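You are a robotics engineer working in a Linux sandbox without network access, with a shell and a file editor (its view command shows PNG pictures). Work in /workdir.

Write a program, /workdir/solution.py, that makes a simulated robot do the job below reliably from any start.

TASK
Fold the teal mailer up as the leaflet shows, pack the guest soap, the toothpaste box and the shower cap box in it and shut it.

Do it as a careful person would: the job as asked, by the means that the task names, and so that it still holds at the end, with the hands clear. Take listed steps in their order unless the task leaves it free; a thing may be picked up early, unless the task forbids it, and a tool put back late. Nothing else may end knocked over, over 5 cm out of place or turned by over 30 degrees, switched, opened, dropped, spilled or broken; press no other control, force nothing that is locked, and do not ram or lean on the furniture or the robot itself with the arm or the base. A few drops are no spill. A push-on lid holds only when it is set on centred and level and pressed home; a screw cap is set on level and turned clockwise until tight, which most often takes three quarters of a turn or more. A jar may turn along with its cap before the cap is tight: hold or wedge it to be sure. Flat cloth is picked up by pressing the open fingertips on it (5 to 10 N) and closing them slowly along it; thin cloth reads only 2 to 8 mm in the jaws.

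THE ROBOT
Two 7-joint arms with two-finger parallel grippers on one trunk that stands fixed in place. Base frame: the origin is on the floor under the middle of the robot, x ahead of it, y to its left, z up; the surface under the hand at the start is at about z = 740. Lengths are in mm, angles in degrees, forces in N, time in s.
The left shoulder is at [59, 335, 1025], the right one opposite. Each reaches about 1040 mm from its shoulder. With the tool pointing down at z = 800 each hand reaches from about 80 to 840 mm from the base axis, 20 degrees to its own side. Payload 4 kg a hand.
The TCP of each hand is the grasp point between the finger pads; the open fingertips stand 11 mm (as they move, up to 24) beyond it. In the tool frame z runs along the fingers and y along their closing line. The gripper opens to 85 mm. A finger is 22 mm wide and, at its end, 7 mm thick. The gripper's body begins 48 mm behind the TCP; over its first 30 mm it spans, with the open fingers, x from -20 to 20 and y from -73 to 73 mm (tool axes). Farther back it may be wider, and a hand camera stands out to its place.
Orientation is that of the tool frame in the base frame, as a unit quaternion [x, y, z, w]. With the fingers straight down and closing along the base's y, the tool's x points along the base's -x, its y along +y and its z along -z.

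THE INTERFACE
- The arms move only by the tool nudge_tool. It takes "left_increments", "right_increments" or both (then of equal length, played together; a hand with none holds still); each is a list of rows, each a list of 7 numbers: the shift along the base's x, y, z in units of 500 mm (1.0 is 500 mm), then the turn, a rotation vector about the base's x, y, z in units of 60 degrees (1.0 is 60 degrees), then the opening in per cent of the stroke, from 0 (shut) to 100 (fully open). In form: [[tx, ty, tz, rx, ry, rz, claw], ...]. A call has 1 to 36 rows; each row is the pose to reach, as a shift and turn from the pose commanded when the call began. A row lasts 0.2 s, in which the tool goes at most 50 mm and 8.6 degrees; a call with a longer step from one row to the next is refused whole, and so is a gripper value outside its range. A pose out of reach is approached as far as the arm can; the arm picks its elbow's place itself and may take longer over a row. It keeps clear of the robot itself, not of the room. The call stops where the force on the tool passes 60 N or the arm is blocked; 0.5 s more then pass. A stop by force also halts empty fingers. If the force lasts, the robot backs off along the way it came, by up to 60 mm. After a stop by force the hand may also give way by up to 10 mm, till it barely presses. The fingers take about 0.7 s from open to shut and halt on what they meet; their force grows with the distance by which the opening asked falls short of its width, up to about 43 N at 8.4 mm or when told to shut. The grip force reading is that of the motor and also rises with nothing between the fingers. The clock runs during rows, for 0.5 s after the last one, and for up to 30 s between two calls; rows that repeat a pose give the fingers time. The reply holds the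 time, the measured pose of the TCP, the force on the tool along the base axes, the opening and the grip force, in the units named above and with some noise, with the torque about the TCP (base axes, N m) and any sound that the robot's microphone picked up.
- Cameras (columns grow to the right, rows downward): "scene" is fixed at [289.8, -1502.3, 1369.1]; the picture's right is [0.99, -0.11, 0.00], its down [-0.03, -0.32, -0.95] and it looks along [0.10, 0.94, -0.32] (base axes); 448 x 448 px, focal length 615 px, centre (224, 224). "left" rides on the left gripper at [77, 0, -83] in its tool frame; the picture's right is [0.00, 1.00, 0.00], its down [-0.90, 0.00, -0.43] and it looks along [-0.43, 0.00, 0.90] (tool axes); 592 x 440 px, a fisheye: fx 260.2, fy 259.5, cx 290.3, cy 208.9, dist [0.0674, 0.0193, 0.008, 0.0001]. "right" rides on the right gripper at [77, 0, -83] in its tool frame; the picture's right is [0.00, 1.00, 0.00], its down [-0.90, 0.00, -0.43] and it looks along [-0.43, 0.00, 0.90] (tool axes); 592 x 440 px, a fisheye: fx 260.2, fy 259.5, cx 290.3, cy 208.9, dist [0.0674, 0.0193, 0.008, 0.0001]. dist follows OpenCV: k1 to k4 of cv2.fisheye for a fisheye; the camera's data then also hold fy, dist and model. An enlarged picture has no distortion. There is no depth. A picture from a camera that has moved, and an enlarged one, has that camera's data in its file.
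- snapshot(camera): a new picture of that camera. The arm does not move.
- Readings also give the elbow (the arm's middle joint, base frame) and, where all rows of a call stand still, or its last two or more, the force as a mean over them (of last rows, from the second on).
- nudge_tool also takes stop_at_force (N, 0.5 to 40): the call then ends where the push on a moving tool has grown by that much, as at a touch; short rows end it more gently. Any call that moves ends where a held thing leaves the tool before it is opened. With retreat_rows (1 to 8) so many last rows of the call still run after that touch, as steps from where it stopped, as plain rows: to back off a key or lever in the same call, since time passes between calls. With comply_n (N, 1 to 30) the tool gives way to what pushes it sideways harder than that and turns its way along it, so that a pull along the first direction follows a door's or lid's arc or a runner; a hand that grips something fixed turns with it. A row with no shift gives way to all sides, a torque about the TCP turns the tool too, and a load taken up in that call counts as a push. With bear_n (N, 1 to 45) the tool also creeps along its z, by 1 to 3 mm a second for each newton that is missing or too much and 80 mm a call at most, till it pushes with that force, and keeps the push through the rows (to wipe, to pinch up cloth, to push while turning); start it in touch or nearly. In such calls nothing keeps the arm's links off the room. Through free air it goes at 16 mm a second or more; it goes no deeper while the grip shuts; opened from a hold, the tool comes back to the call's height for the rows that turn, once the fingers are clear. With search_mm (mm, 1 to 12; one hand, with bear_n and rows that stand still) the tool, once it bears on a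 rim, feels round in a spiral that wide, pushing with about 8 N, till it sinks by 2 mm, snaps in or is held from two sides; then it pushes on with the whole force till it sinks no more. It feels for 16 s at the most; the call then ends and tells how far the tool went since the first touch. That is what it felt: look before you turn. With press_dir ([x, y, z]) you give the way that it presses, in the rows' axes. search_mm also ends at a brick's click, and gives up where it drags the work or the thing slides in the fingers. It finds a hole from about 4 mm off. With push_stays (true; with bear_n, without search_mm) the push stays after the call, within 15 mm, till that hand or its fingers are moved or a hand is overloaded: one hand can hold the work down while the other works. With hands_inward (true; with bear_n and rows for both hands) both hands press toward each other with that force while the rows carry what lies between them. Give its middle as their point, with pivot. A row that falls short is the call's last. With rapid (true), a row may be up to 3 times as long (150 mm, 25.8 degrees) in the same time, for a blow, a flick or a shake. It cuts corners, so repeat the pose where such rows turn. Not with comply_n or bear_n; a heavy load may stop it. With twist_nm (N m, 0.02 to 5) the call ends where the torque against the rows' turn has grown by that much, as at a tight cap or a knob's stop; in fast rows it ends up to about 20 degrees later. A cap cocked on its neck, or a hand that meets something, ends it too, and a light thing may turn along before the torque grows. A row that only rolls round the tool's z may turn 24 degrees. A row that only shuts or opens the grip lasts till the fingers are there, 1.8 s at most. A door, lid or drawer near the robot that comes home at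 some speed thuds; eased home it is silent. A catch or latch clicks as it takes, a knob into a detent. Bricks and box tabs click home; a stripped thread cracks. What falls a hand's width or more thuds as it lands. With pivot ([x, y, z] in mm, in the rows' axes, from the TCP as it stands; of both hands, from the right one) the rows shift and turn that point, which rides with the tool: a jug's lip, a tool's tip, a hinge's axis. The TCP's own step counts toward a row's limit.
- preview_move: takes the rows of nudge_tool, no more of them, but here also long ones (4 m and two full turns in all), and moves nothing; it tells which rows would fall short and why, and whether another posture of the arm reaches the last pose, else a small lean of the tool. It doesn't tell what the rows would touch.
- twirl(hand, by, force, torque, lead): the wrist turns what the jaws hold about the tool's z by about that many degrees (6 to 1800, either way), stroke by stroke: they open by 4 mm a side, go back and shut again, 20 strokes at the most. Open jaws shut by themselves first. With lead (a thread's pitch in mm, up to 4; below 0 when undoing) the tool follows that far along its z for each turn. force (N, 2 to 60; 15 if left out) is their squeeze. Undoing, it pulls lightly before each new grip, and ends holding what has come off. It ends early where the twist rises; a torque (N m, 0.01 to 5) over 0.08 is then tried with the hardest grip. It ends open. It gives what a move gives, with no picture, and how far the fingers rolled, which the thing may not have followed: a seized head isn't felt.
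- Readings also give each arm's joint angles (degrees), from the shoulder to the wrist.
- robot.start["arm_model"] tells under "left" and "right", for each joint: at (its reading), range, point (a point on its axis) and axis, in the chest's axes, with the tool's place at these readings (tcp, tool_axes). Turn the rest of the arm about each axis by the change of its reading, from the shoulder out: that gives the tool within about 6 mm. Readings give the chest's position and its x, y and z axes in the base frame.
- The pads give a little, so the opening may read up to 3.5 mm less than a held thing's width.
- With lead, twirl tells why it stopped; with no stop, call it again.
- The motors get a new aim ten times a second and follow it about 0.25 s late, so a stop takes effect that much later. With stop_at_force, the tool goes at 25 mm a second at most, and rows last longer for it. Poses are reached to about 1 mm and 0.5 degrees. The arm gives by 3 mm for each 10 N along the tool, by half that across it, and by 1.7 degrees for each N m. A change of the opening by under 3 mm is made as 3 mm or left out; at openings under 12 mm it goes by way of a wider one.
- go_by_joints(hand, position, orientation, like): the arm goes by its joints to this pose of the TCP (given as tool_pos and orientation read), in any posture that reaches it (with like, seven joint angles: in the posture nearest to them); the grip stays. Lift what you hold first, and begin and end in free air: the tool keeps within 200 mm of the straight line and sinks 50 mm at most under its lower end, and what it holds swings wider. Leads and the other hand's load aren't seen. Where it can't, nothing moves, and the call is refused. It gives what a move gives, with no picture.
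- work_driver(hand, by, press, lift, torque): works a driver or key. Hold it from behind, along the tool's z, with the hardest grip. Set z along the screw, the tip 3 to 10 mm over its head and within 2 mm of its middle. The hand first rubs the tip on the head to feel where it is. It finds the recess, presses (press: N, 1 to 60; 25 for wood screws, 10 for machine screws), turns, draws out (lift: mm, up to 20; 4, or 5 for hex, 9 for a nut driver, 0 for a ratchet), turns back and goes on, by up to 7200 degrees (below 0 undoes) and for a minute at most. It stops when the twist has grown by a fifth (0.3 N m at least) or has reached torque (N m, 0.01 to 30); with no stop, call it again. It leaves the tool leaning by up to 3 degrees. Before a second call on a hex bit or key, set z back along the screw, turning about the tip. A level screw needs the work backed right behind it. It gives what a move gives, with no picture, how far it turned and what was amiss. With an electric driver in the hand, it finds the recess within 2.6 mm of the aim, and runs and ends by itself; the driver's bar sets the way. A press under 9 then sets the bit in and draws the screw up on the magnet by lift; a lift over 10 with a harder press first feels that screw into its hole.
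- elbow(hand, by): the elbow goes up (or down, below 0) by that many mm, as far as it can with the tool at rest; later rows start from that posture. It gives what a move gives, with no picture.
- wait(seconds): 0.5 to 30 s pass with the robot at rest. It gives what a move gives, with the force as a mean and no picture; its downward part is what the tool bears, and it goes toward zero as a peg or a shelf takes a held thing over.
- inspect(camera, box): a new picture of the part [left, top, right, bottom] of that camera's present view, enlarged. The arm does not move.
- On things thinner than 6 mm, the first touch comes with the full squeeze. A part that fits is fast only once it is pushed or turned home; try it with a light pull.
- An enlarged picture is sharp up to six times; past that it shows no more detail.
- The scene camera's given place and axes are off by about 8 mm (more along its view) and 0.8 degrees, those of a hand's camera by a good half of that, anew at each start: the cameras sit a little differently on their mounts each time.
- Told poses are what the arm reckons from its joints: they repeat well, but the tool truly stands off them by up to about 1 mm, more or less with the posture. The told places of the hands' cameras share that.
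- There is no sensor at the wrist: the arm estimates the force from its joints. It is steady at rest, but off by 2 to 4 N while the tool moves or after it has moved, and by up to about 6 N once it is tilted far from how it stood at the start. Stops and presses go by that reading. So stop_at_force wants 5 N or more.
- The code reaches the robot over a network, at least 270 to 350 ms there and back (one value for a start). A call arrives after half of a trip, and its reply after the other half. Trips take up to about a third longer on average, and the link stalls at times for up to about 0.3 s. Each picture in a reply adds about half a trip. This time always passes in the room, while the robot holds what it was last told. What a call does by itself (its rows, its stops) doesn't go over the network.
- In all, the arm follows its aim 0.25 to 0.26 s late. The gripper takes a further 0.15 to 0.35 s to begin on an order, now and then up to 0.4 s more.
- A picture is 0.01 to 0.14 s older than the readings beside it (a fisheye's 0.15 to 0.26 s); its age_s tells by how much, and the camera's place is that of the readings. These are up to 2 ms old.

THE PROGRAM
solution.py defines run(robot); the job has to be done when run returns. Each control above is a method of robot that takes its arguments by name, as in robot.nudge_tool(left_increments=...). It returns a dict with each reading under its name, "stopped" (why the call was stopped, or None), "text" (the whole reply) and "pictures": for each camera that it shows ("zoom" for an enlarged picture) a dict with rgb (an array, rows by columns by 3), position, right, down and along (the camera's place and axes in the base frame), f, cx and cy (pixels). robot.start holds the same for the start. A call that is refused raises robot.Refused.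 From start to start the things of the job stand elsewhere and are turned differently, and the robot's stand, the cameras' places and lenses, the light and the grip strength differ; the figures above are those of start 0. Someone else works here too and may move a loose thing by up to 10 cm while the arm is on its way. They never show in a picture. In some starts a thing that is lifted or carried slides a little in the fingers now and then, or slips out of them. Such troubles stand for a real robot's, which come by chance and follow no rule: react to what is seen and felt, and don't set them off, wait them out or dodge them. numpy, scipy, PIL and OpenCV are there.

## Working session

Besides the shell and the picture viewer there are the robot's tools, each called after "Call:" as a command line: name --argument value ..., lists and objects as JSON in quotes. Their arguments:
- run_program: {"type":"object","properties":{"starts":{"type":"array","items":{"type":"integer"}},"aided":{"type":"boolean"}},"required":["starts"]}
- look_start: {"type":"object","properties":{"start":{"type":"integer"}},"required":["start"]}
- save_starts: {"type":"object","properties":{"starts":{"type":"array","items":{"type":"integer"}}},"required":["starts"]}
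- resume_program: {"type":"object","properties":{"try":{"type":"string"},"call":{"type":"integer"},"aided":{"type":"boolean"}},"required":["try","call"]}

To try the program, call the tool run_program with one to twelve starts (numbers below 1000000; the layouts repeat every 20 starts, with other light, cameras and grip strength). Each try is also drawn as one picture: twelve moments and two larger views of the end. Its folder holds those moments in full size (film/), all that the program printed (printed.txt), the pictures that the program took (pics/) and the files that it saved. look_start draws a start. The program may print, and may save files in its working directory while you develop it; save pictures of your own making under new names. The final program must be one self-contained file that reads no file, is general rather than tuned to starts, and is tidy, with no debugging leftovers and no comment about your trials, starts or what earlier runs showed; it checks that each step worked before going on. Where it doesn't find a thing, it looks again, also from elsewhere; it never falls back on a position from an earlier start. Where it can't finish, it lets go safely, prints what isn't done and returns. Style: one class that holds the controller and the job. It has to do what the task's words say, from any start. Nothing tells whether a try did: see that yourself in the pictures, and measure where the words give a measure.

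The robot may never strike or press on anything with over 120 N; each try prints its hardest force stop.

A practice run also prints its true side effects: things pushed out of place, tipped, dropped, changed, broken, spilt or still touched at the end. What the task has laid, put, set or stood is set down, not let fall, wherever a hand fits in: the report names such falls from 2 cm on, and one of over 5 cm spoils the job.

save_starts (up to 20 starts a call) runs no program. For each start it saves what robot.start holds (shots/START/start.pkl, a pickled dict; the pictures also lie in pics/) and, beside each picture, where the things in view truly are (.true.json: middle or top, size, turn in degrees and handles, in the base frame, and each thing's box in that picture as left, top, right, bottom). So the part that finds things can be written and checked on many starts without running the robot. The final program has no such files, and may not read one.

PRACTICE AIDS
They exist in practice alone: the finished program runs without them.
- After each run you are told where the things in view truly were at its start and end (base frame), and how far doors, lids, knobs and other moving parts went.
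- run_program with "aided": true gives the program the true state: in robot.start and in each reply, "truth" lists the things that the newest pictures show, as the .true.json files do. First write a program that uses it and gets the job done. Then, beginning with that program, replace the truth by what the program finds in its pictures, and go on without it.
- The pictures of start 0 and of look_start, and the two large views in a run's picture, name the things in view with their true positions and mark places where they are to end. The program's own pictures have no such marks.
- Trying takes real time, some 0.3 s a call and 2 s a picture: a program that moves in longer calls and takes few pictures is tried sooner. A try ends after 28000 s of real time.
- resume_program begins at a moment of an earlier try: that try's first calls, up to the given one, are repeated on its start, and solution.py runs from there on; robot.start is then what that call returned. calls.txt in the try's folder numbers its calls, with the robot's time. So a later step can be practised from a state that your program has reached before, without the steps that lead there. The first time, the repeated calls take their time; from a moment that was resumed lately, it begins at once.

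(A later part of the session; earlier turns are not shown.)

```bash
cd /workdir && sed -n 1,420p solution.py
```

```text
"""Fold the teal mailer, pack the soap, the toothpaste and the shower cap in it and shut it.

Work axes: u to the robot's right, v ahead, z up from the table; mm and degrees.
Mailer axes: the origin is the middle of its base, v points to the lid.
A hand's pose is [u, v, z, heading, lean_u, lean_v, gap]: the point between its fingertips, its
turn about the fingers (0: camera toward +v), the lean of its wrist and its opening.
In mailer axes each hand counts u toward its own side, so that one stroke serves both hands.
"""
import re
from itertools import product

import cv2
import numpy as np
from scipy.ndimage import map_coordinates
from scipy.optimize import least_squares
from scipy.spatial.transform import Rotation

RIGHT, LEFT = 1, -1
HANDS = {RIGHT: 'right', LEFT: 'left'}
TO_BASE = np.array([[0., 1, 0], [-1, 0, 0], [0, 0, 1]])
TABLE = np.array([0., 0, 740])
SHOULDER = np.array([335., 59, 285])
UPPER_ARM, REACH = 420, 730
HALF_CARD = 1.4
FLOOR = 2 * HALF_CARD
FRONT, BACK, INNER, OUTER = (0, -1, 0), (0, 1, 0), (-1, 0, 0), (1, 0, 0)
SOAP, CAP, PASTE = 'guest soap', 'shower cap box', 'toothpaste box'
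SIZES = {SOAP: (68, 44, 18), CAP: (56, 42, 17), PASTE: (88, 26, 18)}
SLOTS = {SOAP: (-50, 20), PASTE: (58, -20), CAP: (8, 0)}  # u in the mailer, tilt as it goes in
GRIPS = {'front': ((55, -54.5, 36), -90, (15, 0)), 'flap': ((50, 54.5, 203), -90, (25, -5)),
         'side': ((95, -10, 44), 180, (0, -10)), 'corner': ((95, -30, 44), 180, (0, -25)),
         'lid': ((68, 54.5, 131), -90, (58, 0))}  # point, heading, lean
CELL = 4
GRID = np.dstack(np.meshgrid(np.arange(-700., 700, CELL), np.arange(0., 1000, CELL)))


def vec(*values):
    return np.array(values, float)


def wrap(angle):
    return (angle + 180) % 360 - 180


def turn(*vector):
    return cv2.Rodrigues(np.radians(vec(*vector)))[0]


def placed(place, points):
    """Points of a thing that lies at place = (u, v, turn), in work axes."""
    points = np.array(points, float)
    points[..., :2] = points[..., :2] @ turn(0, 0, place[2])[:2, :2].T + place[:2]
    return points


def tool_axes(heading, lean_u, lean_v):
    return turn(-lean_v, lean_u, 0) @ turn(0, 0, heading + 90) @ np.diag([1., -1, -1])


def tip_length(gap):
    """How far the fingertips stand beyond the TCP at this opening."""
    return np.sqrt(57.5 ** 2 - (gap / 2 - 5.7) ** 2) - 33


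def postures(name):
    """An item's length, width and height as it lies flat and as it lies on its side."""
    length, width, height = SIZES[name]
    return (length, width, height), (length, height, width)


def disc(radius):
    return cv2.getStructuringElement(cv2.MORPH_ELLIPSE, (2 * int(radius) + 1,) * 2)


def distance_to(mask):
    return cv2.distanceTransform(np.uint8(mask == 0), cv2.DIST_L2, cv2.DIST_MASK_PRECISE)


def cut_blank():
    """The mailer's panels: name -> (parent, point on its crease, points round its outline)."""
    def whole(half):
        return half + [(-u, v) for u, v in half[::-1]]

    def outline(corners):
        ends = zip(np.array(corners), np.roll(corners, -1, axis=0))
        return np.vstack([np.linspace([*a, 0], [*b, 0], int(np.hypot(*b - a) / 7) + 1, False)
                          for a, b in ends])

    ear = [(95, 57), (145, 57), (145, 99), (120, 113), (95, 115.5)]
    wing = [(87, 120.5), (100, 123), (112, 129), (125, 140), (135, 153), (142, 165), (142, 199),
            (87, 218.5)]
    panels = {
        'base': (None, (0, 0), whole([(98.3, -54.5), (98.3, 54.5)])),
        'front': ('base', (0, -54.5), whole([(95, -54.5), (95, -117)])),
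        'back': ('base', (0, 54.5), whole([(95, 54.5), (95, 117.6)])),
        'lid': ('back', (0, 117.6), whole([(87, 117.6), (87, 223.4)])),
        'flap': ('lid', (0, 223.4), whole([(83, 223.4), (83, 261), (77, 277), (61, 283)]))}
    for side in (1, -1):
        for name, parent, crease, corners in [
                ('front_ear', 'front', 95, [(u, -v) for u, v in ear]),
                ('back_ear', 'back', 95, ear),
                ('wing', 'lid', 87, wing),
                ('outer', 'base', 98.3, [(98.3, -56), (161.3, -56), (161.3, 56), (98.3, 56)]),
                ('top', ('outer', side), 161.3, [(161.3, -53), (168, -53), (168, 53), (161.3, 53)]),
                ('inner', ('top', side), 168, [(168, -52), (229.5, -49), (229.5, 49), (168, 52)])]:
            panels[name, side] = parent, (side * crease, 0), [(side * u, v) for u, v in corners]
    return {name: (parent, vec(*crease, 0), outline(corners))
            for name, (parent, crease, corners) in panels.items()}


PANELS = cut_blank()


def panel_frames(fold):
    """Each panel's turn and shift in mailer axes, given the angles of the creases."""
    frames = {'base': (np.eye(3), vec(0, 0, HALF_CARD))}
    for name, (parent, crease, _) in PANELS.items():
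        if parent:
            bend = turn(*np.sign([crease[1], -crease[0], 0]) * fold.get(name, 0))
            axes, shift = frames[parent]
            frames[name] = axes @ bend, shift + axes @ (crease - bend @ crease)
    return frames


def on_panel(fold, name, *point):
    """Where a point of the flat blank gets to; its z counts toward the inner face."""
    axes, shift = panel_frames(fold)[name]
    return axes @ point + shift


class MailerJob:
    """Controller, sight and the steps of the job. A move or look that fails raises RuntimeError."""

    def __init__(self, robot):
        self.robot = robot
        self.reading = robot.start
        self.sent = {hand: self.measured(hand, hand * self.reading[name + '_joint angles'][6])
                     for hand, name in HANDS.items()}
        self.aim = dict(self.sent)
        self.rows = []
        self.clicks = self.failures = 0
        self.holds = {}
        self.mounts = {hand: np.zeros(6) for hand in HANDS}
        self.views = []
        self.place = vec(0, 0, 0)
        self.fold = dict.fromkeys(PANELS, 0.)
        self.items = {}
        self.middle = 0
        self.edge = self.far = self.free = None

    # ---------------------------------------------------------------- moving

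    def measured(self, hand, near_heading, gap=None):
        name = HANDS[hand]
        axes = TO_BASE.T @ Rotation.from_quat(self.reading[name + '_orientation']).as_matrix()
        gap = min(85, self.reading[name + '_width']) if gap is None else gap
        up = -axes[:, 2]
        lean = up[:2] / (np.hypot(*up[:2]) + 1e-9) * np.degrees(np.arccos(min(1, up[2])))
        camera = turn(-lean[1], lean[0], 0).T @ axes[:, 0]
        heading = near_heading + wrap(np.degrees(np.arctan2(-camera[0], camera[1])) - near_heading)
        tcp = TO_BASE.T @ (self.reading[name + '_tool_pos'] - TABLE)
        return np.r_[tcp + tip_length(gap) * axes[:, 2], heading, lean, gap]

    @staticmethod
    def change(start, end):
        """The shift of the TCP and the rotation vector from one pose to another."""
        a, b = tool_axes(*start[3:6]), tool_axes(*end[3:6])
        shift = end[:3] - tip_length(end[6]) * b[:, 2] - start[:3] + tip_length(start[6]) * a[:, 2]
        return shift, Rotation.from_matrix(b @ a.T).as_rotvec(degrees=True)

    @staticmethod
    def arm(hand, pose):
        """The way from the shoulder to the wrist."""
        return pose[:3] - 325 * tool_axes(*pose[3:6])[:, 2] - SHOULDER * [hand, 1, 1]

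    def ease(self, hand, pose):
        """How far a nearly upright pose lies inside the arm's reach and the wrist's range."""
        arm = self.arm(hand, pose)
        reach, bearing = np.linalg.norm(arm), np.degrees(np.arctan2(-hand * arm[0], arm[1]))
        return min(reach - 265, REACH - reach - 8, 150 - abs(hand * pose[3] - bearing))

    def above(self, hand, pose, z):
        """A pose raised to a height, and shifted if the arm would be stretched out or turn over there."""
        pose = np.r_[pose[:2], max(pose[2], z), pose[3:]]
        arm = self.arm(hand, pose)
        least, most = np.sqrt(np.maximum(0, [355 ** 2 - (UPPER_ARM - arm[2]) ** 2, REACH ** 2 - arm[2] ** 2]))
        pose[:2] += arm[:2] * (np.clip(np.hypot(*arm[:2]), least, most) / np.hypot(*arm[:2]) - 1)
        return pose

    def side(self, hand):
        """The side of the mailer that lies toward this hand."""
        return hand if abs(wrap(self.place[2])) < 90 else -hand

    def pose(self, hand, at=None, heading=None, lean=None, gap=None, z=None, by=0, pad=None):
        """A pose given in mailer axes, in work axes; what is left out stays as it is.

        With pad, the tip of the finger on that side goes to the point, not the middle of the two.
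        """
        mirror = vec(self.side(hand), 1, 1)
        axes = turn(0, 0, self.place[2]) * mirror
        pose = self.aim[hand].copy()
        if at is not None:
            pose[:3] = placed(self.place, mirror * at)
        if heading is not None:
            pose[3] = wrap(mirror[0] * heading + self.place[2] - 15 * hand) + 15 * hand
        if lean is not None:
            pose[4:6] = axes[:2, :2] @ lean
        if gap is not None:
            pose[6] = gap
        if z is not None:
            pose[2] = z
        if pad is not None:
            closing = tool_axes(*pose[3:6])[:, 1]
            pose[:3] -= np.sign(closing @ axes @ pad) * closing * pose[6] / 2
        pose[:3] += axes @ (by * np.ones(3))
        return pose

    def to(self, hand, *args, speed=200, **kwargs):
        self.glide({hand: self.pose(hand, *args, **kwargs)}, speed)

    def glide(self, goals, speed=200):
        """Queue the rows that take one hand or both straight to poses in work axes."""
        count = 1
        for hand, goal in goals.items():
            way = goal - self.aim[hand]
            lean = np.hypot(*way[4:6])
            count = max(count, np.linalg.norm(way[:3]) / (.2 * speed), abs(way[3]) / 18)
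            if lean > .01 or np.linalg.norm(way[:3]) > .01 or abs(way[6]) > .01:
                count = max(count, np.hypot(abs(way[3]) + lean / 2, lean) / 8)
        count = int(np.ceil(count))
        start, self.aim = self.aim, {**self.aim, **goals}
        self.rows += [{hand: start[hand] + (self.aim[hand] - start[hand]) * (k + 1) / count
                       for hand in HANDS} for k in range(count)]

    def dwell(self, seconds):
        self.rows += [self.aim] * round(seconds / .2)

    def grip(self, hand, gap):
        """Queue a change of the opening with the arm at rest."""
        pose = self.aim[hand].copy()
        pose[:3] += (tip_length(gap) - tip_length(pose[6])) * tool_axes(*pose[3:6])[:, 2]
        pose[6] = gap
        self.glide({hand: pose})
        self.dwell(.6)

    def increments(self, hand):
        rows = []
        for row in self.rows[:36]:
            shift, twist = self.change(self.sent[hand], row[hand])
            if np.linalg.norm(twist) > 120:
                break
            opening = np.clip(row[hand][6] / .85, 0, 100)
            rows.append(np.r_[TO_BASE @ shift / 500, TO_BASE @ twist / 60, opening].tolist())
        return rows

    def send(self, touch=None):
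        """Play the queued rows; with touch, only until the push has grown by that force.

        Card that springs off a finger also stops a call. The remaining rows then follow.
        """
        stops, options = 0, {'stop_at_force': touch} if touch else {}
        while self.rows:
            hands = [hand for hand in HANDS
                     if any(abs(row[hand] - self.sent[hand]).max() > 1e-6 for row in self.rows[:36])]
            if not hands:
                self.reading = self.robot.wait(seconds=max(.5, .2 * len(self.rows[:36])))
                self.rows = self.rows[36:]
                continue
            moves = {HANDS[hand] + '_increments': self.increments(hand) for hand in hands}
            count = min(map(len, moves.values()))
            rows, self.rows, goal, self.aim = self.rows, [], self.aim, self.sent
            self.reading = self.robot.nudge_tool(
                **{name: move[:count] for name, move in moves.items()}, **options)
            text, why = self.reading['text'], self.reading['stopped']
            self.clicks += text.count('click')
            if not why and 'out of reach' not in text:
                self.sent, self.rows, self.aim = rows[count - 1], rows[count:], goal
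                continue
            number = re.search(r'row (\d+)', why or text)
            last = min(int(number[1]), count) - 1 if number else count - 1
            self.aim = self.sent = {**rows[last], **{
                hand: self.measured(hand, rows[last][hand][3], rows[last][hand][6]) for hand in hands}}
            stops += 1
            slipped = 'left the tool' in (why or '')
            if why and touch and not slipped:
                return
            carrying = any(self.holds.get(hand) in SIZES for hand in hands)
            if stops > 5 or (why and (carrying or not slipped)):
                raise RuntimeError(why or 'a pose is out of reach')
            rest = rows[last if why else last + 1:]
            if rest:
                self.glide(rest[0], 100)
                self.rows, self.aim = self.rows + rest[1:], goal

    def come_down(self, hand, pose, speed=200, over=300):
        """Queue the way to a pose from above it."""
        height = min(over, self.aim[hand][2])
        for z in sorted({height, min(height, pose[2] + 50)}, reverse=True):
            self.glide({hand: self.above(hand, pose, z)})
        self.glide({hand: pose}, speed)

    def withdraw(self, hands, heading=-60, nearer=0):
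        """Raise hands to their own sides, from where their cameras see the mailer."""
        goals = {hand: vec(self.middle + 200 * hand, np.clip(self.place[1], 400, 560) - nearer, 270,
                           heading * hand, 0, 0, 85) for hand in hands}
        if any(abs(goals[hand] - self.aim[hand]).max() > 20 for hand in hands):
            righted = {hand: vec(*pose[:5], min(pose[5], 10), pose[6]) for hand, pose in self.aim.items()}
            self.glide({hand: self.above(hand, righted[hand], 250) for hand in hands}, 240)
            self.glide(goals)

    def untwist(self):
        """Bring raised arms that have turned over, or whose elbow has strayed, back to their usual posture."""
        for hand, name in HANDS.items():
            joints = self.felt(hand, 'joint angles')
            if self.aim[hand][2] > 240 and (min(joints[1], joints[5]) < 0 or abs(joints[2]) > 50):
                pose = self.measured(hand, self.aim[hand][3], self.aim[hand][6])
                self.reading = self.robot.go_by_joints(
                    hand=name, position=list(self.reading[name + '_tool_pos']),
                    orientation=list(self.reading[name + '_orientation']),
                    like=[15, 25, -10, 85, 5, 75, hand * pose[3] - 20])
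                self.aim = self.sent = {**self.sent, hand: pose}

    def felt(self, hand, what):
        self.send()
        return self.reading[f'{HANDS[hand]}_{what}']

    # ---------------------------------------------------------------- seeing

    @staticmethod
    def sort_colours(hand, picture):
        """A hand camera's picture as masks of table, card and items, with the camera's data."""
        rgb = cv2.GaussianBlur(np.float32(picture['rgb']), (0, 0), .7)
        red, green, blue = np.log(rgb + 12).transpose(2, 0, 1)
        a, b = red - green, green - blue
        teal = (a < -.25) & (b - a > .27) & (b > -.2)
        wood = (a > .15) & (b > .2) & (abs(a - b) < .3) & (rgb[..., 0] > 60)
        if wood.sum() < 2000:
            raise RuntimeError('the table is not in view')
        a, b, light = (layer - np.median(layer[wood]) for layer in (a, b, green))
        table = (a > -.2) & (a + b > -.33) & (abs(a - b) < .22) & (light > -1.3)
        colours = {SOAP: (a - b > .28) & (a > -.15), CAP: (b - a > .45) & (b > .25),
                   PASTE: (a + b < -.38) & (abs(a - b) < .25) & (light > -1.15) & ~teal}
        votes = {'mailer': np.float32(teal) - table}
        known = np.float32(table | teal | colours[SOAP] | colours[CAP])
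        for name, mask in colours.items():
            mask = cv2.morphologyEx(np.uint8(mask), cv2.MORPH_CLOSE, disc(2))
            votes[name] = np.where(cv2.morphologyEx(mask, cv2.MORPH_OPEN, disc(1)), 1, -known)
        depth = np.where(teal, .5 - distance_to(~teal), distance_to(teal) - .5)
        return {'hand': hand, 'lens': picture, 'table': table, 'votes': votes,
                'outside': cv2.GaussianBlur(depth, (0, 0), .8), 'to_table': distance_to(table),
                'origin': TO_BASE.T @ (picture['position'] - TABLE),
                'axes': TO_BASE.T @ np.transpose([picture[k] for k in ('right', 'down', 'along')])}

    def view(self, hand):
        self.send()
        name = HANDS[hand]
        return self.sort_colours(hand, self.robot.snapshot(camera=name)['pictures'][name])

    def project(self, view, points):
        mount, lens = self.mounts[view['hand']], view['lens']
        rays = ((points - view['origin']) @ view['axes'] - mount[:3]) @ turn(*mount[3:])
        off = np.hypot(rays[..., :1], rays[..., 1:2]) + 1e-9
        angle = np.minimum(np.arctan2(off, rays[..., 2:]), 1.5)
        bent = angle * np.polyval([*lens['dist'][::-1], 1], angle ** 2)
        return rays[..., :2] / off * bent * [lens['f'], lens['fy']] + [lens['cx'], lens['cy']]

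    def from_above(self, view, layer, z=0):
        """A layer of a view, laid on the grid of the table."""
        pixels = self.project(view, np.dstack([GRID, np.full(GRID.shape[:2], z)]))
        return cv2.remap(np.float32(layer), np.float32(pixels), None, cv2.INTER_LINEAR)

    @staticmethod
    def paint(shape, polygons):
        mask = np.zeros(shape[:2], np.uint8)
        for polygon in polygons:
            cv2.fillPoly(mask, [np.int32(np.round(polygon * 16))], 1, shift=4)
        return mask

    def footprint(self, faces):
        return self.paint(GRID.shape, [(face[:, :2] - GRID[0, 0]) / CELL for face in faces])

    def silhouette(self, view, faces):
        pixels = self.project(view, np.vstack(faces))
        ends = np.cumsum([len(face) for face in faces])[:-1]
        return self.paint(view['table'].shape, np.split(pixels, ends))

    def agreement(self, views, name, faces, doubt=0):
        """The pixels of a thing's colour that these faces cover, less those that show no such thing."""
        masks = [self.silhouette(view, faces) for view in views]
        return sum((cv2.mean(view['votes'][name], mask)[0] - doubt) * cv2.countNonZero(mask)
                   for view, mask in zip(views, masks))

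    @staticmethod
    def climb(score, values, steps, halvings):
        best = score(values)
        for level in range(halvings + 1):
            for _ in range(12):
                before = best
                for step in np.vstack([np.diag(steps), -np.diag(steps)]) / 2 ** level:
                    trial = score(values + step)
                    if trial > best:
                        values, best = values + step, trial
                if best == before:
                    break
        return values, best

    @staticmethod
    def mailer_faces(place, fold):
        spin = turn(0, 0, place[2])
        return [PANELS[name][2] @ (spin @ axes).T + spin @ shift + [place[0], place[1], 0]
                for name, (axes, shift) in panel_frames(fold).items()]

    def rim(self, view, gate):
        """The outline points that this view shows against the table, and their offset to the seen face."""
        faces = self.mailer_faces(self.place, self.fold)
        normals = np.vstack([np.tile(turn(0, 0, self.place[2]) @ axes[:, 2], (len(face), 1))
                             for face, (axes, _) in zip(faces, panel_frames(self.fold).values())])
        points = np.vstack(faces)
        offsets = HALF_CARD * normals * np.sign(((view['origin'] - points) * normals).sum(1))[:, None]
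        body = cv2.morphologyEx(self.silhouette(view, faces), cv2.MORPH_CLOSE, disc(3))
```

```bash
cd /workdir && sed -n 420,860p solution.py
```

```text
        body = cv2.morphologyEx(self.silhouette(view, faces), cv2.MORPH_CLOSE, disc(3))
        pixels = self.project(view, points).T[::-1]
        inner = map_coordinates(cv2.erode(body, disc(2)), pixels, order=0, cval=1)
        outside = map_coordinates(view['outside'], pixels, order=1, cval=99)
        to_table = map_coordinates(view['to_table'], pixels, order=1, cval=99)
        chosen = (inner == 0) & (abs(outside) < gate) & (to_table < 4 + np.maximum(0, -outside))
        return chosen, offsets[chosen]

    def refine(self, views, creases=(), calibrate=False):
        """Fit the mailer's outline: its place, these creases and, at will, the cameras' mounts."""
        def errors(values):
            self.place = values[1:4].copy()
            self.fold.update(zip(creases, values[4:]))
            if calibrate:
                self.mounts = dict(zip(HANDS, values[-12:].reshape(2, 6).copy()))
            points = np.vstack(self.mailer_faces(self.place, self.fold))
            off = np.concatenate([
                map_coordinates(view['outside'], self.project(view, points[chosen] + offsets).T[::-1],
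                                order=1, mode='nearest', output=float)
                for view, (chosen, offsets) in zip(views, rims)]) - values[0]
            return np.r_[off / (1 + (off / gate * 3) ** 2) ** .25, (values - prior) / spread]

        prior = np.r_[0, self.place, [self.fold[name] for name in creases], [0] * 12 * calibrate]
        spread = np.r_[.3, 10, 10, 5, [10] * len(creases), [4, 4, 4, .5, .5, .5] * 2 * calibrate]
        values = prior
        for gate in (16, 8, 4, 2.5) if calibrate else (6, 3):
            rims = [self.rim(view, gate) for view in views]
            values = least_squares(errors, values, x_scale=spread, max_nfev=12).x
            errors(values)
        return sum(chosen.sum() for chosen, _ in rims)

    def misfit(self, views):
        """The share of the mailer's silhouette by which it differs from what is seen."""
        wrong = area = 0
        for view in views:
            mask = self.silhouette(view, self.mailer_faces(self.place, self.fold))
            votes, away = view['votes']['mailer'], distance_to(mask)
            wrong += ((votes < 0) & (cv2.erode(mask, disc(3)) > 0)).sum()
            wrong += ((votes > 0) & (away > 3) & (away < 30)).sum()
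            area += ((votes > 0) & (mask > 0)).sum()
        return wrong / max(area, 1) if area > 1500 else 1.

    def track(self, views, ranges):
        """Find the mailer near where it was, and the angle of each given crease within its range."""
        def score(values):
            faces = self.mailer_faces(values, {**self.fold, **dict(zip(ranges, values[3:]))})
            return self.agreement(views, 'mailer', faces) - abs(values - expected)[3:].sum()

        values = expected = np.r_[self.place, [self.fold[name] for name in ranges]]
        for steps in ([16, 16, 6] + [0] * len(ranges), [4, 4, 2] + [6] * len(ranges)):
            for k, (low, high) in enumerate(ranges.values(), 3):
                values = max((np.r_[values[:k], angle, values[k + 1:]]
                              for angle in (values[k], *range(low, high + 1, 8))), key=score)
            values, _ = self.climb(score, values, steps, 2)
        self.place = values[:3]
        self.fold.update(zip(ranges, values[3:]))
        return self.refine(views, list(ranges)) > 25 and self.misfit(views) < .1

    def find_blank(self, views):
        """Search the whole table for the flat blank."""
        votes = np.clip(sum(self.from_above(view, view['votes']['mailer']) for view in views), -1, 1)
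        half, best = 300 // CELL, []
        for angle in range(-180, 180, 4):
            faces = self.mailer_faces(vec(0, 0, angle), {})
            shape = self.paint((2 * half + 1,) * 2, [face[:, :2] / CELL + half for face in faces])
            match = cv2.matchTemplate(np.pad(votes, half), np.float32(shape), cv2.TM_CCORR)
            _, score, _, (column, row) = cv2.minMaxLoc(match)
            best.append((score, *GRID[row, column], angle))
        self.place = vec(*max(best)[1:])

    @staticmethod
    def item_faces(place, size, floor=0):
        ring = vec((-1, -1), (1, -1), (1, 1), (-1, 1)) * size[:2] / 2
        low, high = (placed(place, np.c_[ring, [z] * 4]) for z in (floor, floor + size[2]))
        return [high] + [vec(low[k - 1], low[k], high[k], high[k - 1]) for k in range(4)]

    def fit_item(self, views, name, guess, floor):
        """The place near a guess and the posture that best fit an item."""
        def score(at):
            faces = self.item_faces(at, size, floor)
            return self.agreement(views, name, faces, .25) + self.agreement(views, name, faces[:1]) / 2

        fits = []
        for size, trust in zip(postures(name), (1, .92)):
            place, best = self.climb(score, guess, [4, 4, 6], 3)
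            fits.append((best * trust, place, size))
        return max(fits, key=lambda fit: fit[0])[1:]

    def patches(self, name, votes):
        """Where an item may lie: the patches of its colour and about its size, and its last place."""
        mask = np.uint8((votes > .3) & (GRID[..., 1] > self.edge + 20))
        mask = cv2.morphologyEx(cv2.morphologyEx(mask, cv2.MORPH_CLOSE, disc(1)), cv2.MORPH_OPEN, disc(1))
        count, labels, stats, _ = cv2.connectedComponentsWithStats(mask)
        for label in range(1, count):
            if .3 < stats[label, cv2.CC_STAT_AREA] * CELL ** 2 / np.prod(SIZES[name][:2]) < 2.8:
                yield labels == label
        if name in self.items:
            yield self.footprint(self.item_faces(*self.items[name])) > 0

    def stands_out(self, view, name, place, size, floor):
        """How well an item's colour fills its top in a view and ends round it, up to 1."""
        votes, top = view['votes'][name], self.silhouette(view, self.item_faces(place, size, floor)[:1])
        near, wide = (self.silhouette(view, self.item_faces(place, size + vec(more, more, 0), floor))
                      for more in (14, 40))
        if near[[0, -1]].any() or near[:, [0, -1]].any():
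            return 0
        in_shade = (abs(self.in_mailer(place))[:2] < (90, 53)).all()
        other = np.float32(votes <= 0 if in_shade else votes < 0)
        return cv2.mean(votes, top)[0] * cv2.mean(other, np.uint8(wide > near))[0]

    def find_item(self, views, name, floor=0):
        """An item's place and its size as it lies, or None if these views don't show it."""
        votes = sum(self.from_above(view, view['votes'][name], floor + SIZES[name][2]) for view in views)
        found, best = None, .58
        for patch in self.patches(name, votes):
            middle, sides, angle = cv2.minAreaRect(np.float32(GRID[patch]))
            apart = (votes[abs(distance_to(patch) - 5) < 2.5] < .1).mean() > .55
            on_table = distance_to(self.free)[patch].min() < 8
            if apart and on_table and np.hypot(*np.abs(middle) - SHOULDER[:2]) < REACH + 30:
                item = self.fit_item(views, name, vec(*middle, angle + 90 * (sides[0] < sides[1])), floor)
                rating = max(self.stands_out(view, name, *item, floor) for view in views)
                if rating > best and abs(item[0][0]) < GRID[0, -1, 0] - 30:
                    found, best = item, rating
        return found

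    def find_items(self):
        found = {name: self.find_item(self.views, name) for name in SIZES}
        self.items.update({name: item for name, item in found.items() if item})

    def slip(self, hand, size):
        """How far a held item has slid toward the camera, by where its bright top ends."""
        view, (u, v, z, heading) = self.view(hand), self.aim[hand][:4]
        top = np.meshgrid(np.arange(-20, 21) + size[0] / 2, np.linspace(-.4, .4, 15) * size[1], z + size[2] - 3)
        pixels = self.project(view, placed((u, v, heading + 90), np.dstack(top)))
        light = map_coordinates(np.float32(view['lens']['rgb'][..., 1]), pixels.T[::-1], order=1)
        light = np.percentile(light, 80, axis=1)
        return np.argmax(light[:-2] - light[2:]) - 19

    def map_table(self):
        """Find the table's near edge, its free top and how far the room behind the mailer goes."""
        table = np.uint8(sum(self.from_above(view, view['table']) > .5 for view in self.views) > 0)
        table = cv2.morphologyEx(table, cv2.MORPH_OPEN, disc(2))
        blank = cv2.dilate(self.footprint(self.mailer_faces(self.place, {})), disc(3))
        columns = np.nonzero((abs(GRID[0, :, 0]) < 430) & table.any(0))[0]
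        rows = table.argmax(0)[columns]
        bare = blank[:, columns].cumsum(0)[rows, range(len(rows))] == 0
        if bare.sum() < 30:
            raise RuntimeError("the table's edge is not in view")
        self.edge = np.median(GRID[rows[bare], 0, 1])
        things = [face for item in self.items.values() for face in self.item_faces(*item)]
        top = table | blank | cv2.dilate(self.footprint(things), disc(3))
        depth = GRID[..., 1] - self.edge
        self.free = (cv2.morphologyEx(top, cv2.MORPH_CLOSE, disc(6)) > 0) & (depth > 0)
        ends = GRID[self.free & (abs(depth - 150) < CELL)][:, 0]
        self.middle = float(np.clip(ends.min() + 480, 30, 80))
        behind = ~self.free & (depth > 200) & (abs(GRID[..., 0] - self.middle) < 320)
        self.far = GRID[behind][:, 1].min(initial=GRID[-1, 0, 1])

    def survey(self):
        """Look at the table from several sides, which also tells how the cameras sit on the hands."""
        views = []
        for spread in (0, 70):
            for u, v, z, heading in ((190, 420, 320, 170), (200, 520, 300, 80), (180, 590, 300, 0),
                                     (140, 480, 270, -70)):
                self.glide({hand: vec((u + spread) * hand, v, z, heading * hand, 0, 0, 85)
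                            for hand in HANDS})
                views += [self.view(hand) for hand in HANDS]
            self.views = views = views[-8:]
            self.find_blank(views)
            seen = self.refine(views, calibrate=True) > 300 and self.misfit(views) < .05
            self.map_table()
            self.find_items()
            if seen and len(self.items) == len(SIZES):
                self.map_table()
                return True
        return False

    def look(self, ranges=None):
        """Find the mailer again with the free hands' cameras, if need be from other sides."""
        hands = [hand for hand in HANDS if hand not in self.holds]
        place, fold, ranges, self.views = self.place, self.fold, ranges or {}, []
        for heading in (-60, 0, -120):
            self.withdraw(hands, heading)
            self.views += [self.view(hand) for hand in hands]
            self.fold = dict(fold)
            if heading == 0 and fold['back'] < 20:
                self.find_blank(self.views)
            elif heading != -60:
                ranges = {**{name: (0, 120) for name in PANELS if name != 'base'}, **ranges}
            if self.track(self.views, ranges):
                return
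            self.place, self.fold = place, fold
        raise RuntimeError('the mailer does not look as expected')

    # ---------------------------------------------------------------- holding and shifting the mailer

    def press(self, hand, pose):
        """Hold a panel down with the fingertips; the pose's depth sets the force."""
        self.come_down(hand, np.r_[pose[:2], 12, pose[3:]])
        self.dwell(.2)
        self.glide({hand: pose}, 35)

    @staticmethod
    def backed(pose, distance):
        return np.r_[pose[:3] - distance * tool_axes(*pose[3:6])[:, 2], pose[3:]]

    def hold(self, hand, where):
        """Grip a wall of the mailer and free the other hand."""
        if self.holds.get(hand) == where:
            return
        self.let_go(*HANDS)
        self.withdraw(HANDS)
        pose = self.pose(hand, *GRIPS[where], 44)
        self.come_down(hand, self.backed(pose, 110), over=210)
        self.glide({hand: pose})
        self.pinch(hand, where)
        if where == 'front' and not self.lies_at(self.packing_place(), (12, 10, 4)):
            self.carry(hand, self.packing_place(), 5)
        self.look()

    def pinch(self, hand, where):
        self.holds[hand] = where
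        self.grip(hand, 0)
        self.to(hand, by=(0, 0, -1.5))
        if not 1.2 < self.felt(hand, 'width') < 16:
            raise RuntimeError(f"the grip on the mailer's {where} missed")

    def let_go(self, *hands):
        for hand in hands:
            if self.holds.pop(hand, None):
                self.grip(hand, self.aim[hand][6] + (8 if self.aim[hand][6] else 30))
                self.glide({hand: self.backed(self.aim[hand], 25)}, 65)
                self.glide({hand: self.backed(self.aim[hand], 80)})

    def tipping_place(self):
        """Where the flat blank's front wall overhangs the table's edge."""
        return vec(self.middle, np.clip(self.far - 298, self.edge + 62, self.edge + 74), 0)

    def packing_place(self):
        """Where the mailer stands with its lid toward the robot."""
        return vec(self.middle, np.clip(470, self.edge + 75, self.far - 150), 180)

    def way_to(self, goal):
        return np.r_[(goal - self.place)[:2], wrap(goal[2] - self.place[2])]

    def lies_at(self, goal, within):
        return (abs(self.way_to(goal)) < within).all()

    def route(self, goal):
        """Places by which the mailer gets to a goal, clear of the leaflet and of the robot."""
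        way = self.way_to(goal)
        count = int(max(np.hypot(*way[:2]) / 9, abs(way[2]) / 3.5)) + 3
        places = np.linspace(self.place, self.place + way, count)
        near = max(190, self.edge - 130)
        for place in places[1:-1]:
            _, v, z = np.vstack(self.mailer_faces(place, self.fold)).T
            place[1] += min(max(0, near - v[z < 20].min()), self.far - 20 - v.max())
        return places

    def carry(self, hand, goal, lift):
        """Take the mailer to a goal with the hand that grips it."""
        self.to(hand, by=(0, 0, lift))
        start, pose = self.place, self.aim[hand]
        for self.place in self.route(goal):
            spin = self.place[2] - start[2]
            point = placed((*self.place[:2], spin), pose[:3] - (*start[:2], 0))
            self.glide({hand: np.r_[point, pose[3] + spin, placed((0, 0, spin), pose[4:6]), pose[6]]}, 80)
        self.to(hand, by=(0, 0, -lift))

    def move_tray(self, hand, goal):
        """Stand the folded mailer somewhere else."""
        if not self.lies_at(goal, (20, 25, 8)):
            self.hold(hand, 'side')
            self.carry(hand, goal, 5)
            self.let_go(hand)
            self.look()

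    def longest_stroke(self, places):
        """The poses in which both hands, pressing on the blank, take it farthest along these places."""
        tracks, strokes = {hand: [] for hand in HANDS}, []
        flat_rows = (-80, 0, 80, 175) if self.fold['back'] < 20 else (-80, 0)
        for hand, u, v in product(HANDS, (-115, -60, 0, 60, 115), flat_rows):
            poses = vec(*(np.r_[placed(place, (u, v, -5)), -60 * hand, 0, 0, 0] for place in places))
            tracks[hand].append((poses, [min(self.ease(hand, pose), pose[1] - self.edge - 15) for pose in poses]))
        for (right, right_room), (left, left_room) in product(*tracks.values()):
            room = np.minimum.accumulate(np.min([right_room, left_room, right[:, 0] - left[:, 0] - 180], axis=0))
            count = (room > 0).sum()
            strokes.append((count, room[count - 1], right[:count], left[:count]))
        count, _, *poses = max(strokes, key=lambda stroke: stroke[:2])
        if count < 2:
            raise RuntimeError('the blank is out of reach')
        return [dict(zip(HANDS, pair)) for pair in zip(*poses)]

    def slide(self, goal, within):
        """Slide and turn the blank, stroke by stroke. Each aims past the goal, as the fingers flex and creep."""
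        def lifted(poses, z):
            return {hand: self.above(hand, pose, z) for hand, pose in poses.items()}

        for _ in range(6):
            if self.lies_at(goal, within):
                return
            way = self.way_to(goal)
            places = self.route(goal + np.clip(way, (-3, -3, -1), (3, 3, 1)) + way / 8)
            stroke = self.longest_stroke(places)
            self.withdraw(HANDS)
            for z in (250, 50, 12):
                self.glide(lifted(stroke[0], z))
            self.glide(stroke[0], 35)
            for poses in stroke:
                self.glide(poses, 55)
            self.dwell(.4)
            self.place = places[len(stroke) - 1]
            self.glide(lifted(stroke[-1], 15), 50)
            self.look(None if self.fold['back'] < 20 else {'back': (20, 100)})
        if not self.lies_at(goal, 1.6 * vec(*within)):
            raise RuntimeError('the blank does not slide into place')

    # ---------------------------------------------------------------- folding the tray

    def under_flap(self, angle, u=62):
        """The right hand's pose under the tuck flap, with the back wall at this angle."""
        lean = np.interp(angle, (70, 130), (55, 35)), np.interp(angle, (70, 130), (10, 25))
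        at = on_panel({'back': angle}, 'flap', u, 254, -np.interp(angle, (0, 90, 130), (24, 8, 4)))
        return self.pose(RIGHT, at, 90, lean, 0)

    def bend_back(self, start, peak, seconds):
        """Swing the lid up by its flap and let it spring back about half way."""
        for a, b, rest in (start, peak, seconds), (peak, peak / 2 - 15, 0):
            for angle in np.linspace(a, b, int(abs(b - a) / 9) + 2)[1:]:
                self.glide({RIGHT: self.under_flap(angle)})
            self.dwell(rest)
        self.glide({RIGHT: self.under_flap(angle, 130)})
        self.to(LEFT, z=15, speed=50)
        self.fold['back'] = peak / 2
        self.look({'back': (0, 110)})
        return self.fold['back']

    def lift_lid(self):
        """Tip the blank over the table's edge, get a finger under its flap and crease the back wall."""
        self.slide(self.tipping_place(), (15, 6, 4))
        self.come_down(RIGHT, self.under_flap(9.5, 112))
        self.press(LEFT, self.pose(LEFT, (0, -102, -4), 0, (0, 0), 85))
        self.glide({RIGHT: self.under_flap(9.5)}, 100)
        self.to(LEFT, z=6, speed=25)
        self.to(LEFT, z=25)
        self.press(LEFT, self.pose(LEFT, (0, -25, -8), -70, (0, 0), 48))
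        return self.bend_back(9.5, 90, 2) > 28

    def raise_back(self):
        self.slide(vec(self.middle, max(430, self.edge + 72), 0), (35, 25, 12))
        start = self.fold['back'] - 12
        self.press(LEFT, self.pose(LEFT, (190, 0, -8), -90, (15, 0), 70))
        self.come_down(RIGHT, self.under_flap(start, 112))
        self.glide({RIGHT: self.under_flap(start)}, 100)
        return self.bend_back(start, 146, 5) > 62

    def turn_blank(self):
        """Turn the blank by its flap, so that the right hand can get under the front wall."""
        def flap(angle):
            return on_panel({'back': angle}, 'flap', 0, 260, 0)

        goal = vec(self.middle, max(470, self.edge + 120), 130)
        self.come_down(LEFT, self.pose(LEFT, flap(self.fold['back']), 90, (0, 0), 70))
        self.pinch(LEFT, 'flap')
        self.to(LEFT, flap(85), speed=50)
        self.carry(LEFT, goal, 0)
        for gap in (20, 40, 60):
            self.grip(LEFT, gap)
        self.let_go(LEFT)
        self.look({'back': (40, 100)})
        return self.lies_at(goal, (35, 30, 10))

    def raise_front(self):
        """Tip the blank by its lid, get a finger under the front wall and overbend that."""
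        def hook(angle):
            at = on_panel({'front': angle}, 'front', 45, -np.interp(angle, (10, 50), (108, 102)),
                          -np.interp(angle, (48, 90, 146), (12, 8, 3)))
            self.to(RIGHT, at, lean=(np.interp(angle, (20, 110), (5, 20)), -45))

        def on_flap(angle):
            return self.pose(LEFT, on_panel({'back': angle}, 'flap', 20, 250, 10), 180, (5, -10), 0)

        flat, back = self.fold['front'] < 35, self.fold['back']
        self.come_down(RIGHT, self.pose(RIGHT, (45, -145, 10), 0, (5, -45), 0))
        if flat:
            self.come_down(LEFT, on_flap(back + 15))
            for angle in (back, back - 10, 49):
                self.glide({LEFT: on_flap(angle)}, 100)
        self.to(RIGHT, (45, -110, 10), speed=100)
        if flat:
            for angle in (back - 10, back, back + 16):
                self.glide({LEFT: on_flap(angle)}, 100)
            self.to(LEFT, (90, -10, 150), 180, (10, -10), 85)
        self.press(LEFT, self.pose(LEFT, (55, 15, -12), 180, (0, 0), 85))
        for angle in (*range(20, 141, 10), 148, 156):
            hook(angle)
        self.dwell(5)
        for angle in range(140, 60, -10):
            hook(angle)
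        self.glide({RIGHT: self.pose(RIGHT, (60, -110, 100)), LEFT: self.pose(LEFT, z=90)})
        self.fold.update(front=83, back=68)
        self.look({'front': (0, 110), 'back': (40, 100)})
        return self.fold['front'] > 74

    def fold_ears(self, hand):
        """Sweep this side's two ears round until they lie nearly flat on their walls."""
        self.hold(-hand, 'front')
        back, front = ((name, self.side(hand)) for name in ('back_ear', 'front_ear'))
        if self.fold[back] < 70:
            slack = np.interp(self.fold['back'], (60, 90), (1.25, 0))
            self.come_down(hand, self.pose(hand, (190, 95, 22), 180, (48, 8), 0))
            for at, lean, more in [((133, 92, 22), (48, 8), 0), ((130, 74, 24), (48, 8), 0),
                                   ((131, 54, 27), (48, 0), 0), ((120, 34, 29), (45, -10), 2),
                                   ((102, 25, 31), (35, -16), 3), ((86, 24, 31), (22, -18), 5),
                                   ((73, 30, 30), (12, -18), 5), ((65, 40, 29), (5, -18), 6)]:
                self.to(hand, at, lean=lean, by=slack * vec(0, more, -3), speed=100)
            self.dwell(4)
            self.to(hand, (80, 22, 32), speed=100)
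            self.to(hand, (110, -3, 40), speed=100)
            self.to(hand, (130, -20, 90), lean=(5, 0))
        if self.fold[front] < 70:
            self.come_down(hand, self.pose(hand, (130, -85, 90), 180, (5, 0), 0))
            for at in (127, -78), (131, -53), (127, -36), (114, -23), (95, -17), (78, -22), (68, -33):
                self.to(hand, (*at, 32), speed=100)
            self.dwell(4)
            self.to(hand, (76, -21, 40), speed=100)
            self.to(hand, (85, -16, 90), speed=100)
            self.to(hand, (150, -30, 120))
        self.fold.update({back: 93, front: 93})
        self.look({back: (0, 110), front: (0, 110), 'back': (40, 100)})
        return min(self.fold[back], self.fold[front]) >= 70

    def raise_side(self, hand):
        """Lift the mailer, get a finger under this side's strip and crease its outer wall."""
        def shovel(angle, u=214):
            at = on_panel({('outer', 1): angle}, ('inner', 1), u, -25, -np.interp(angle, (0, 45), (8, 2)))
            self.to(hand, at, lean=(np.interp(angle, (15, 90), (52, 15)), 0), pad=OUTER)

        self.hold(-hand, 'front')
        wall = 'outer', self.side(hand)
        self.come_down(hand, self.pose(hand, (248, -25, 7), 180, (52, 0), 60, pad=OUTER, by=(25, 0, 0)))
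```

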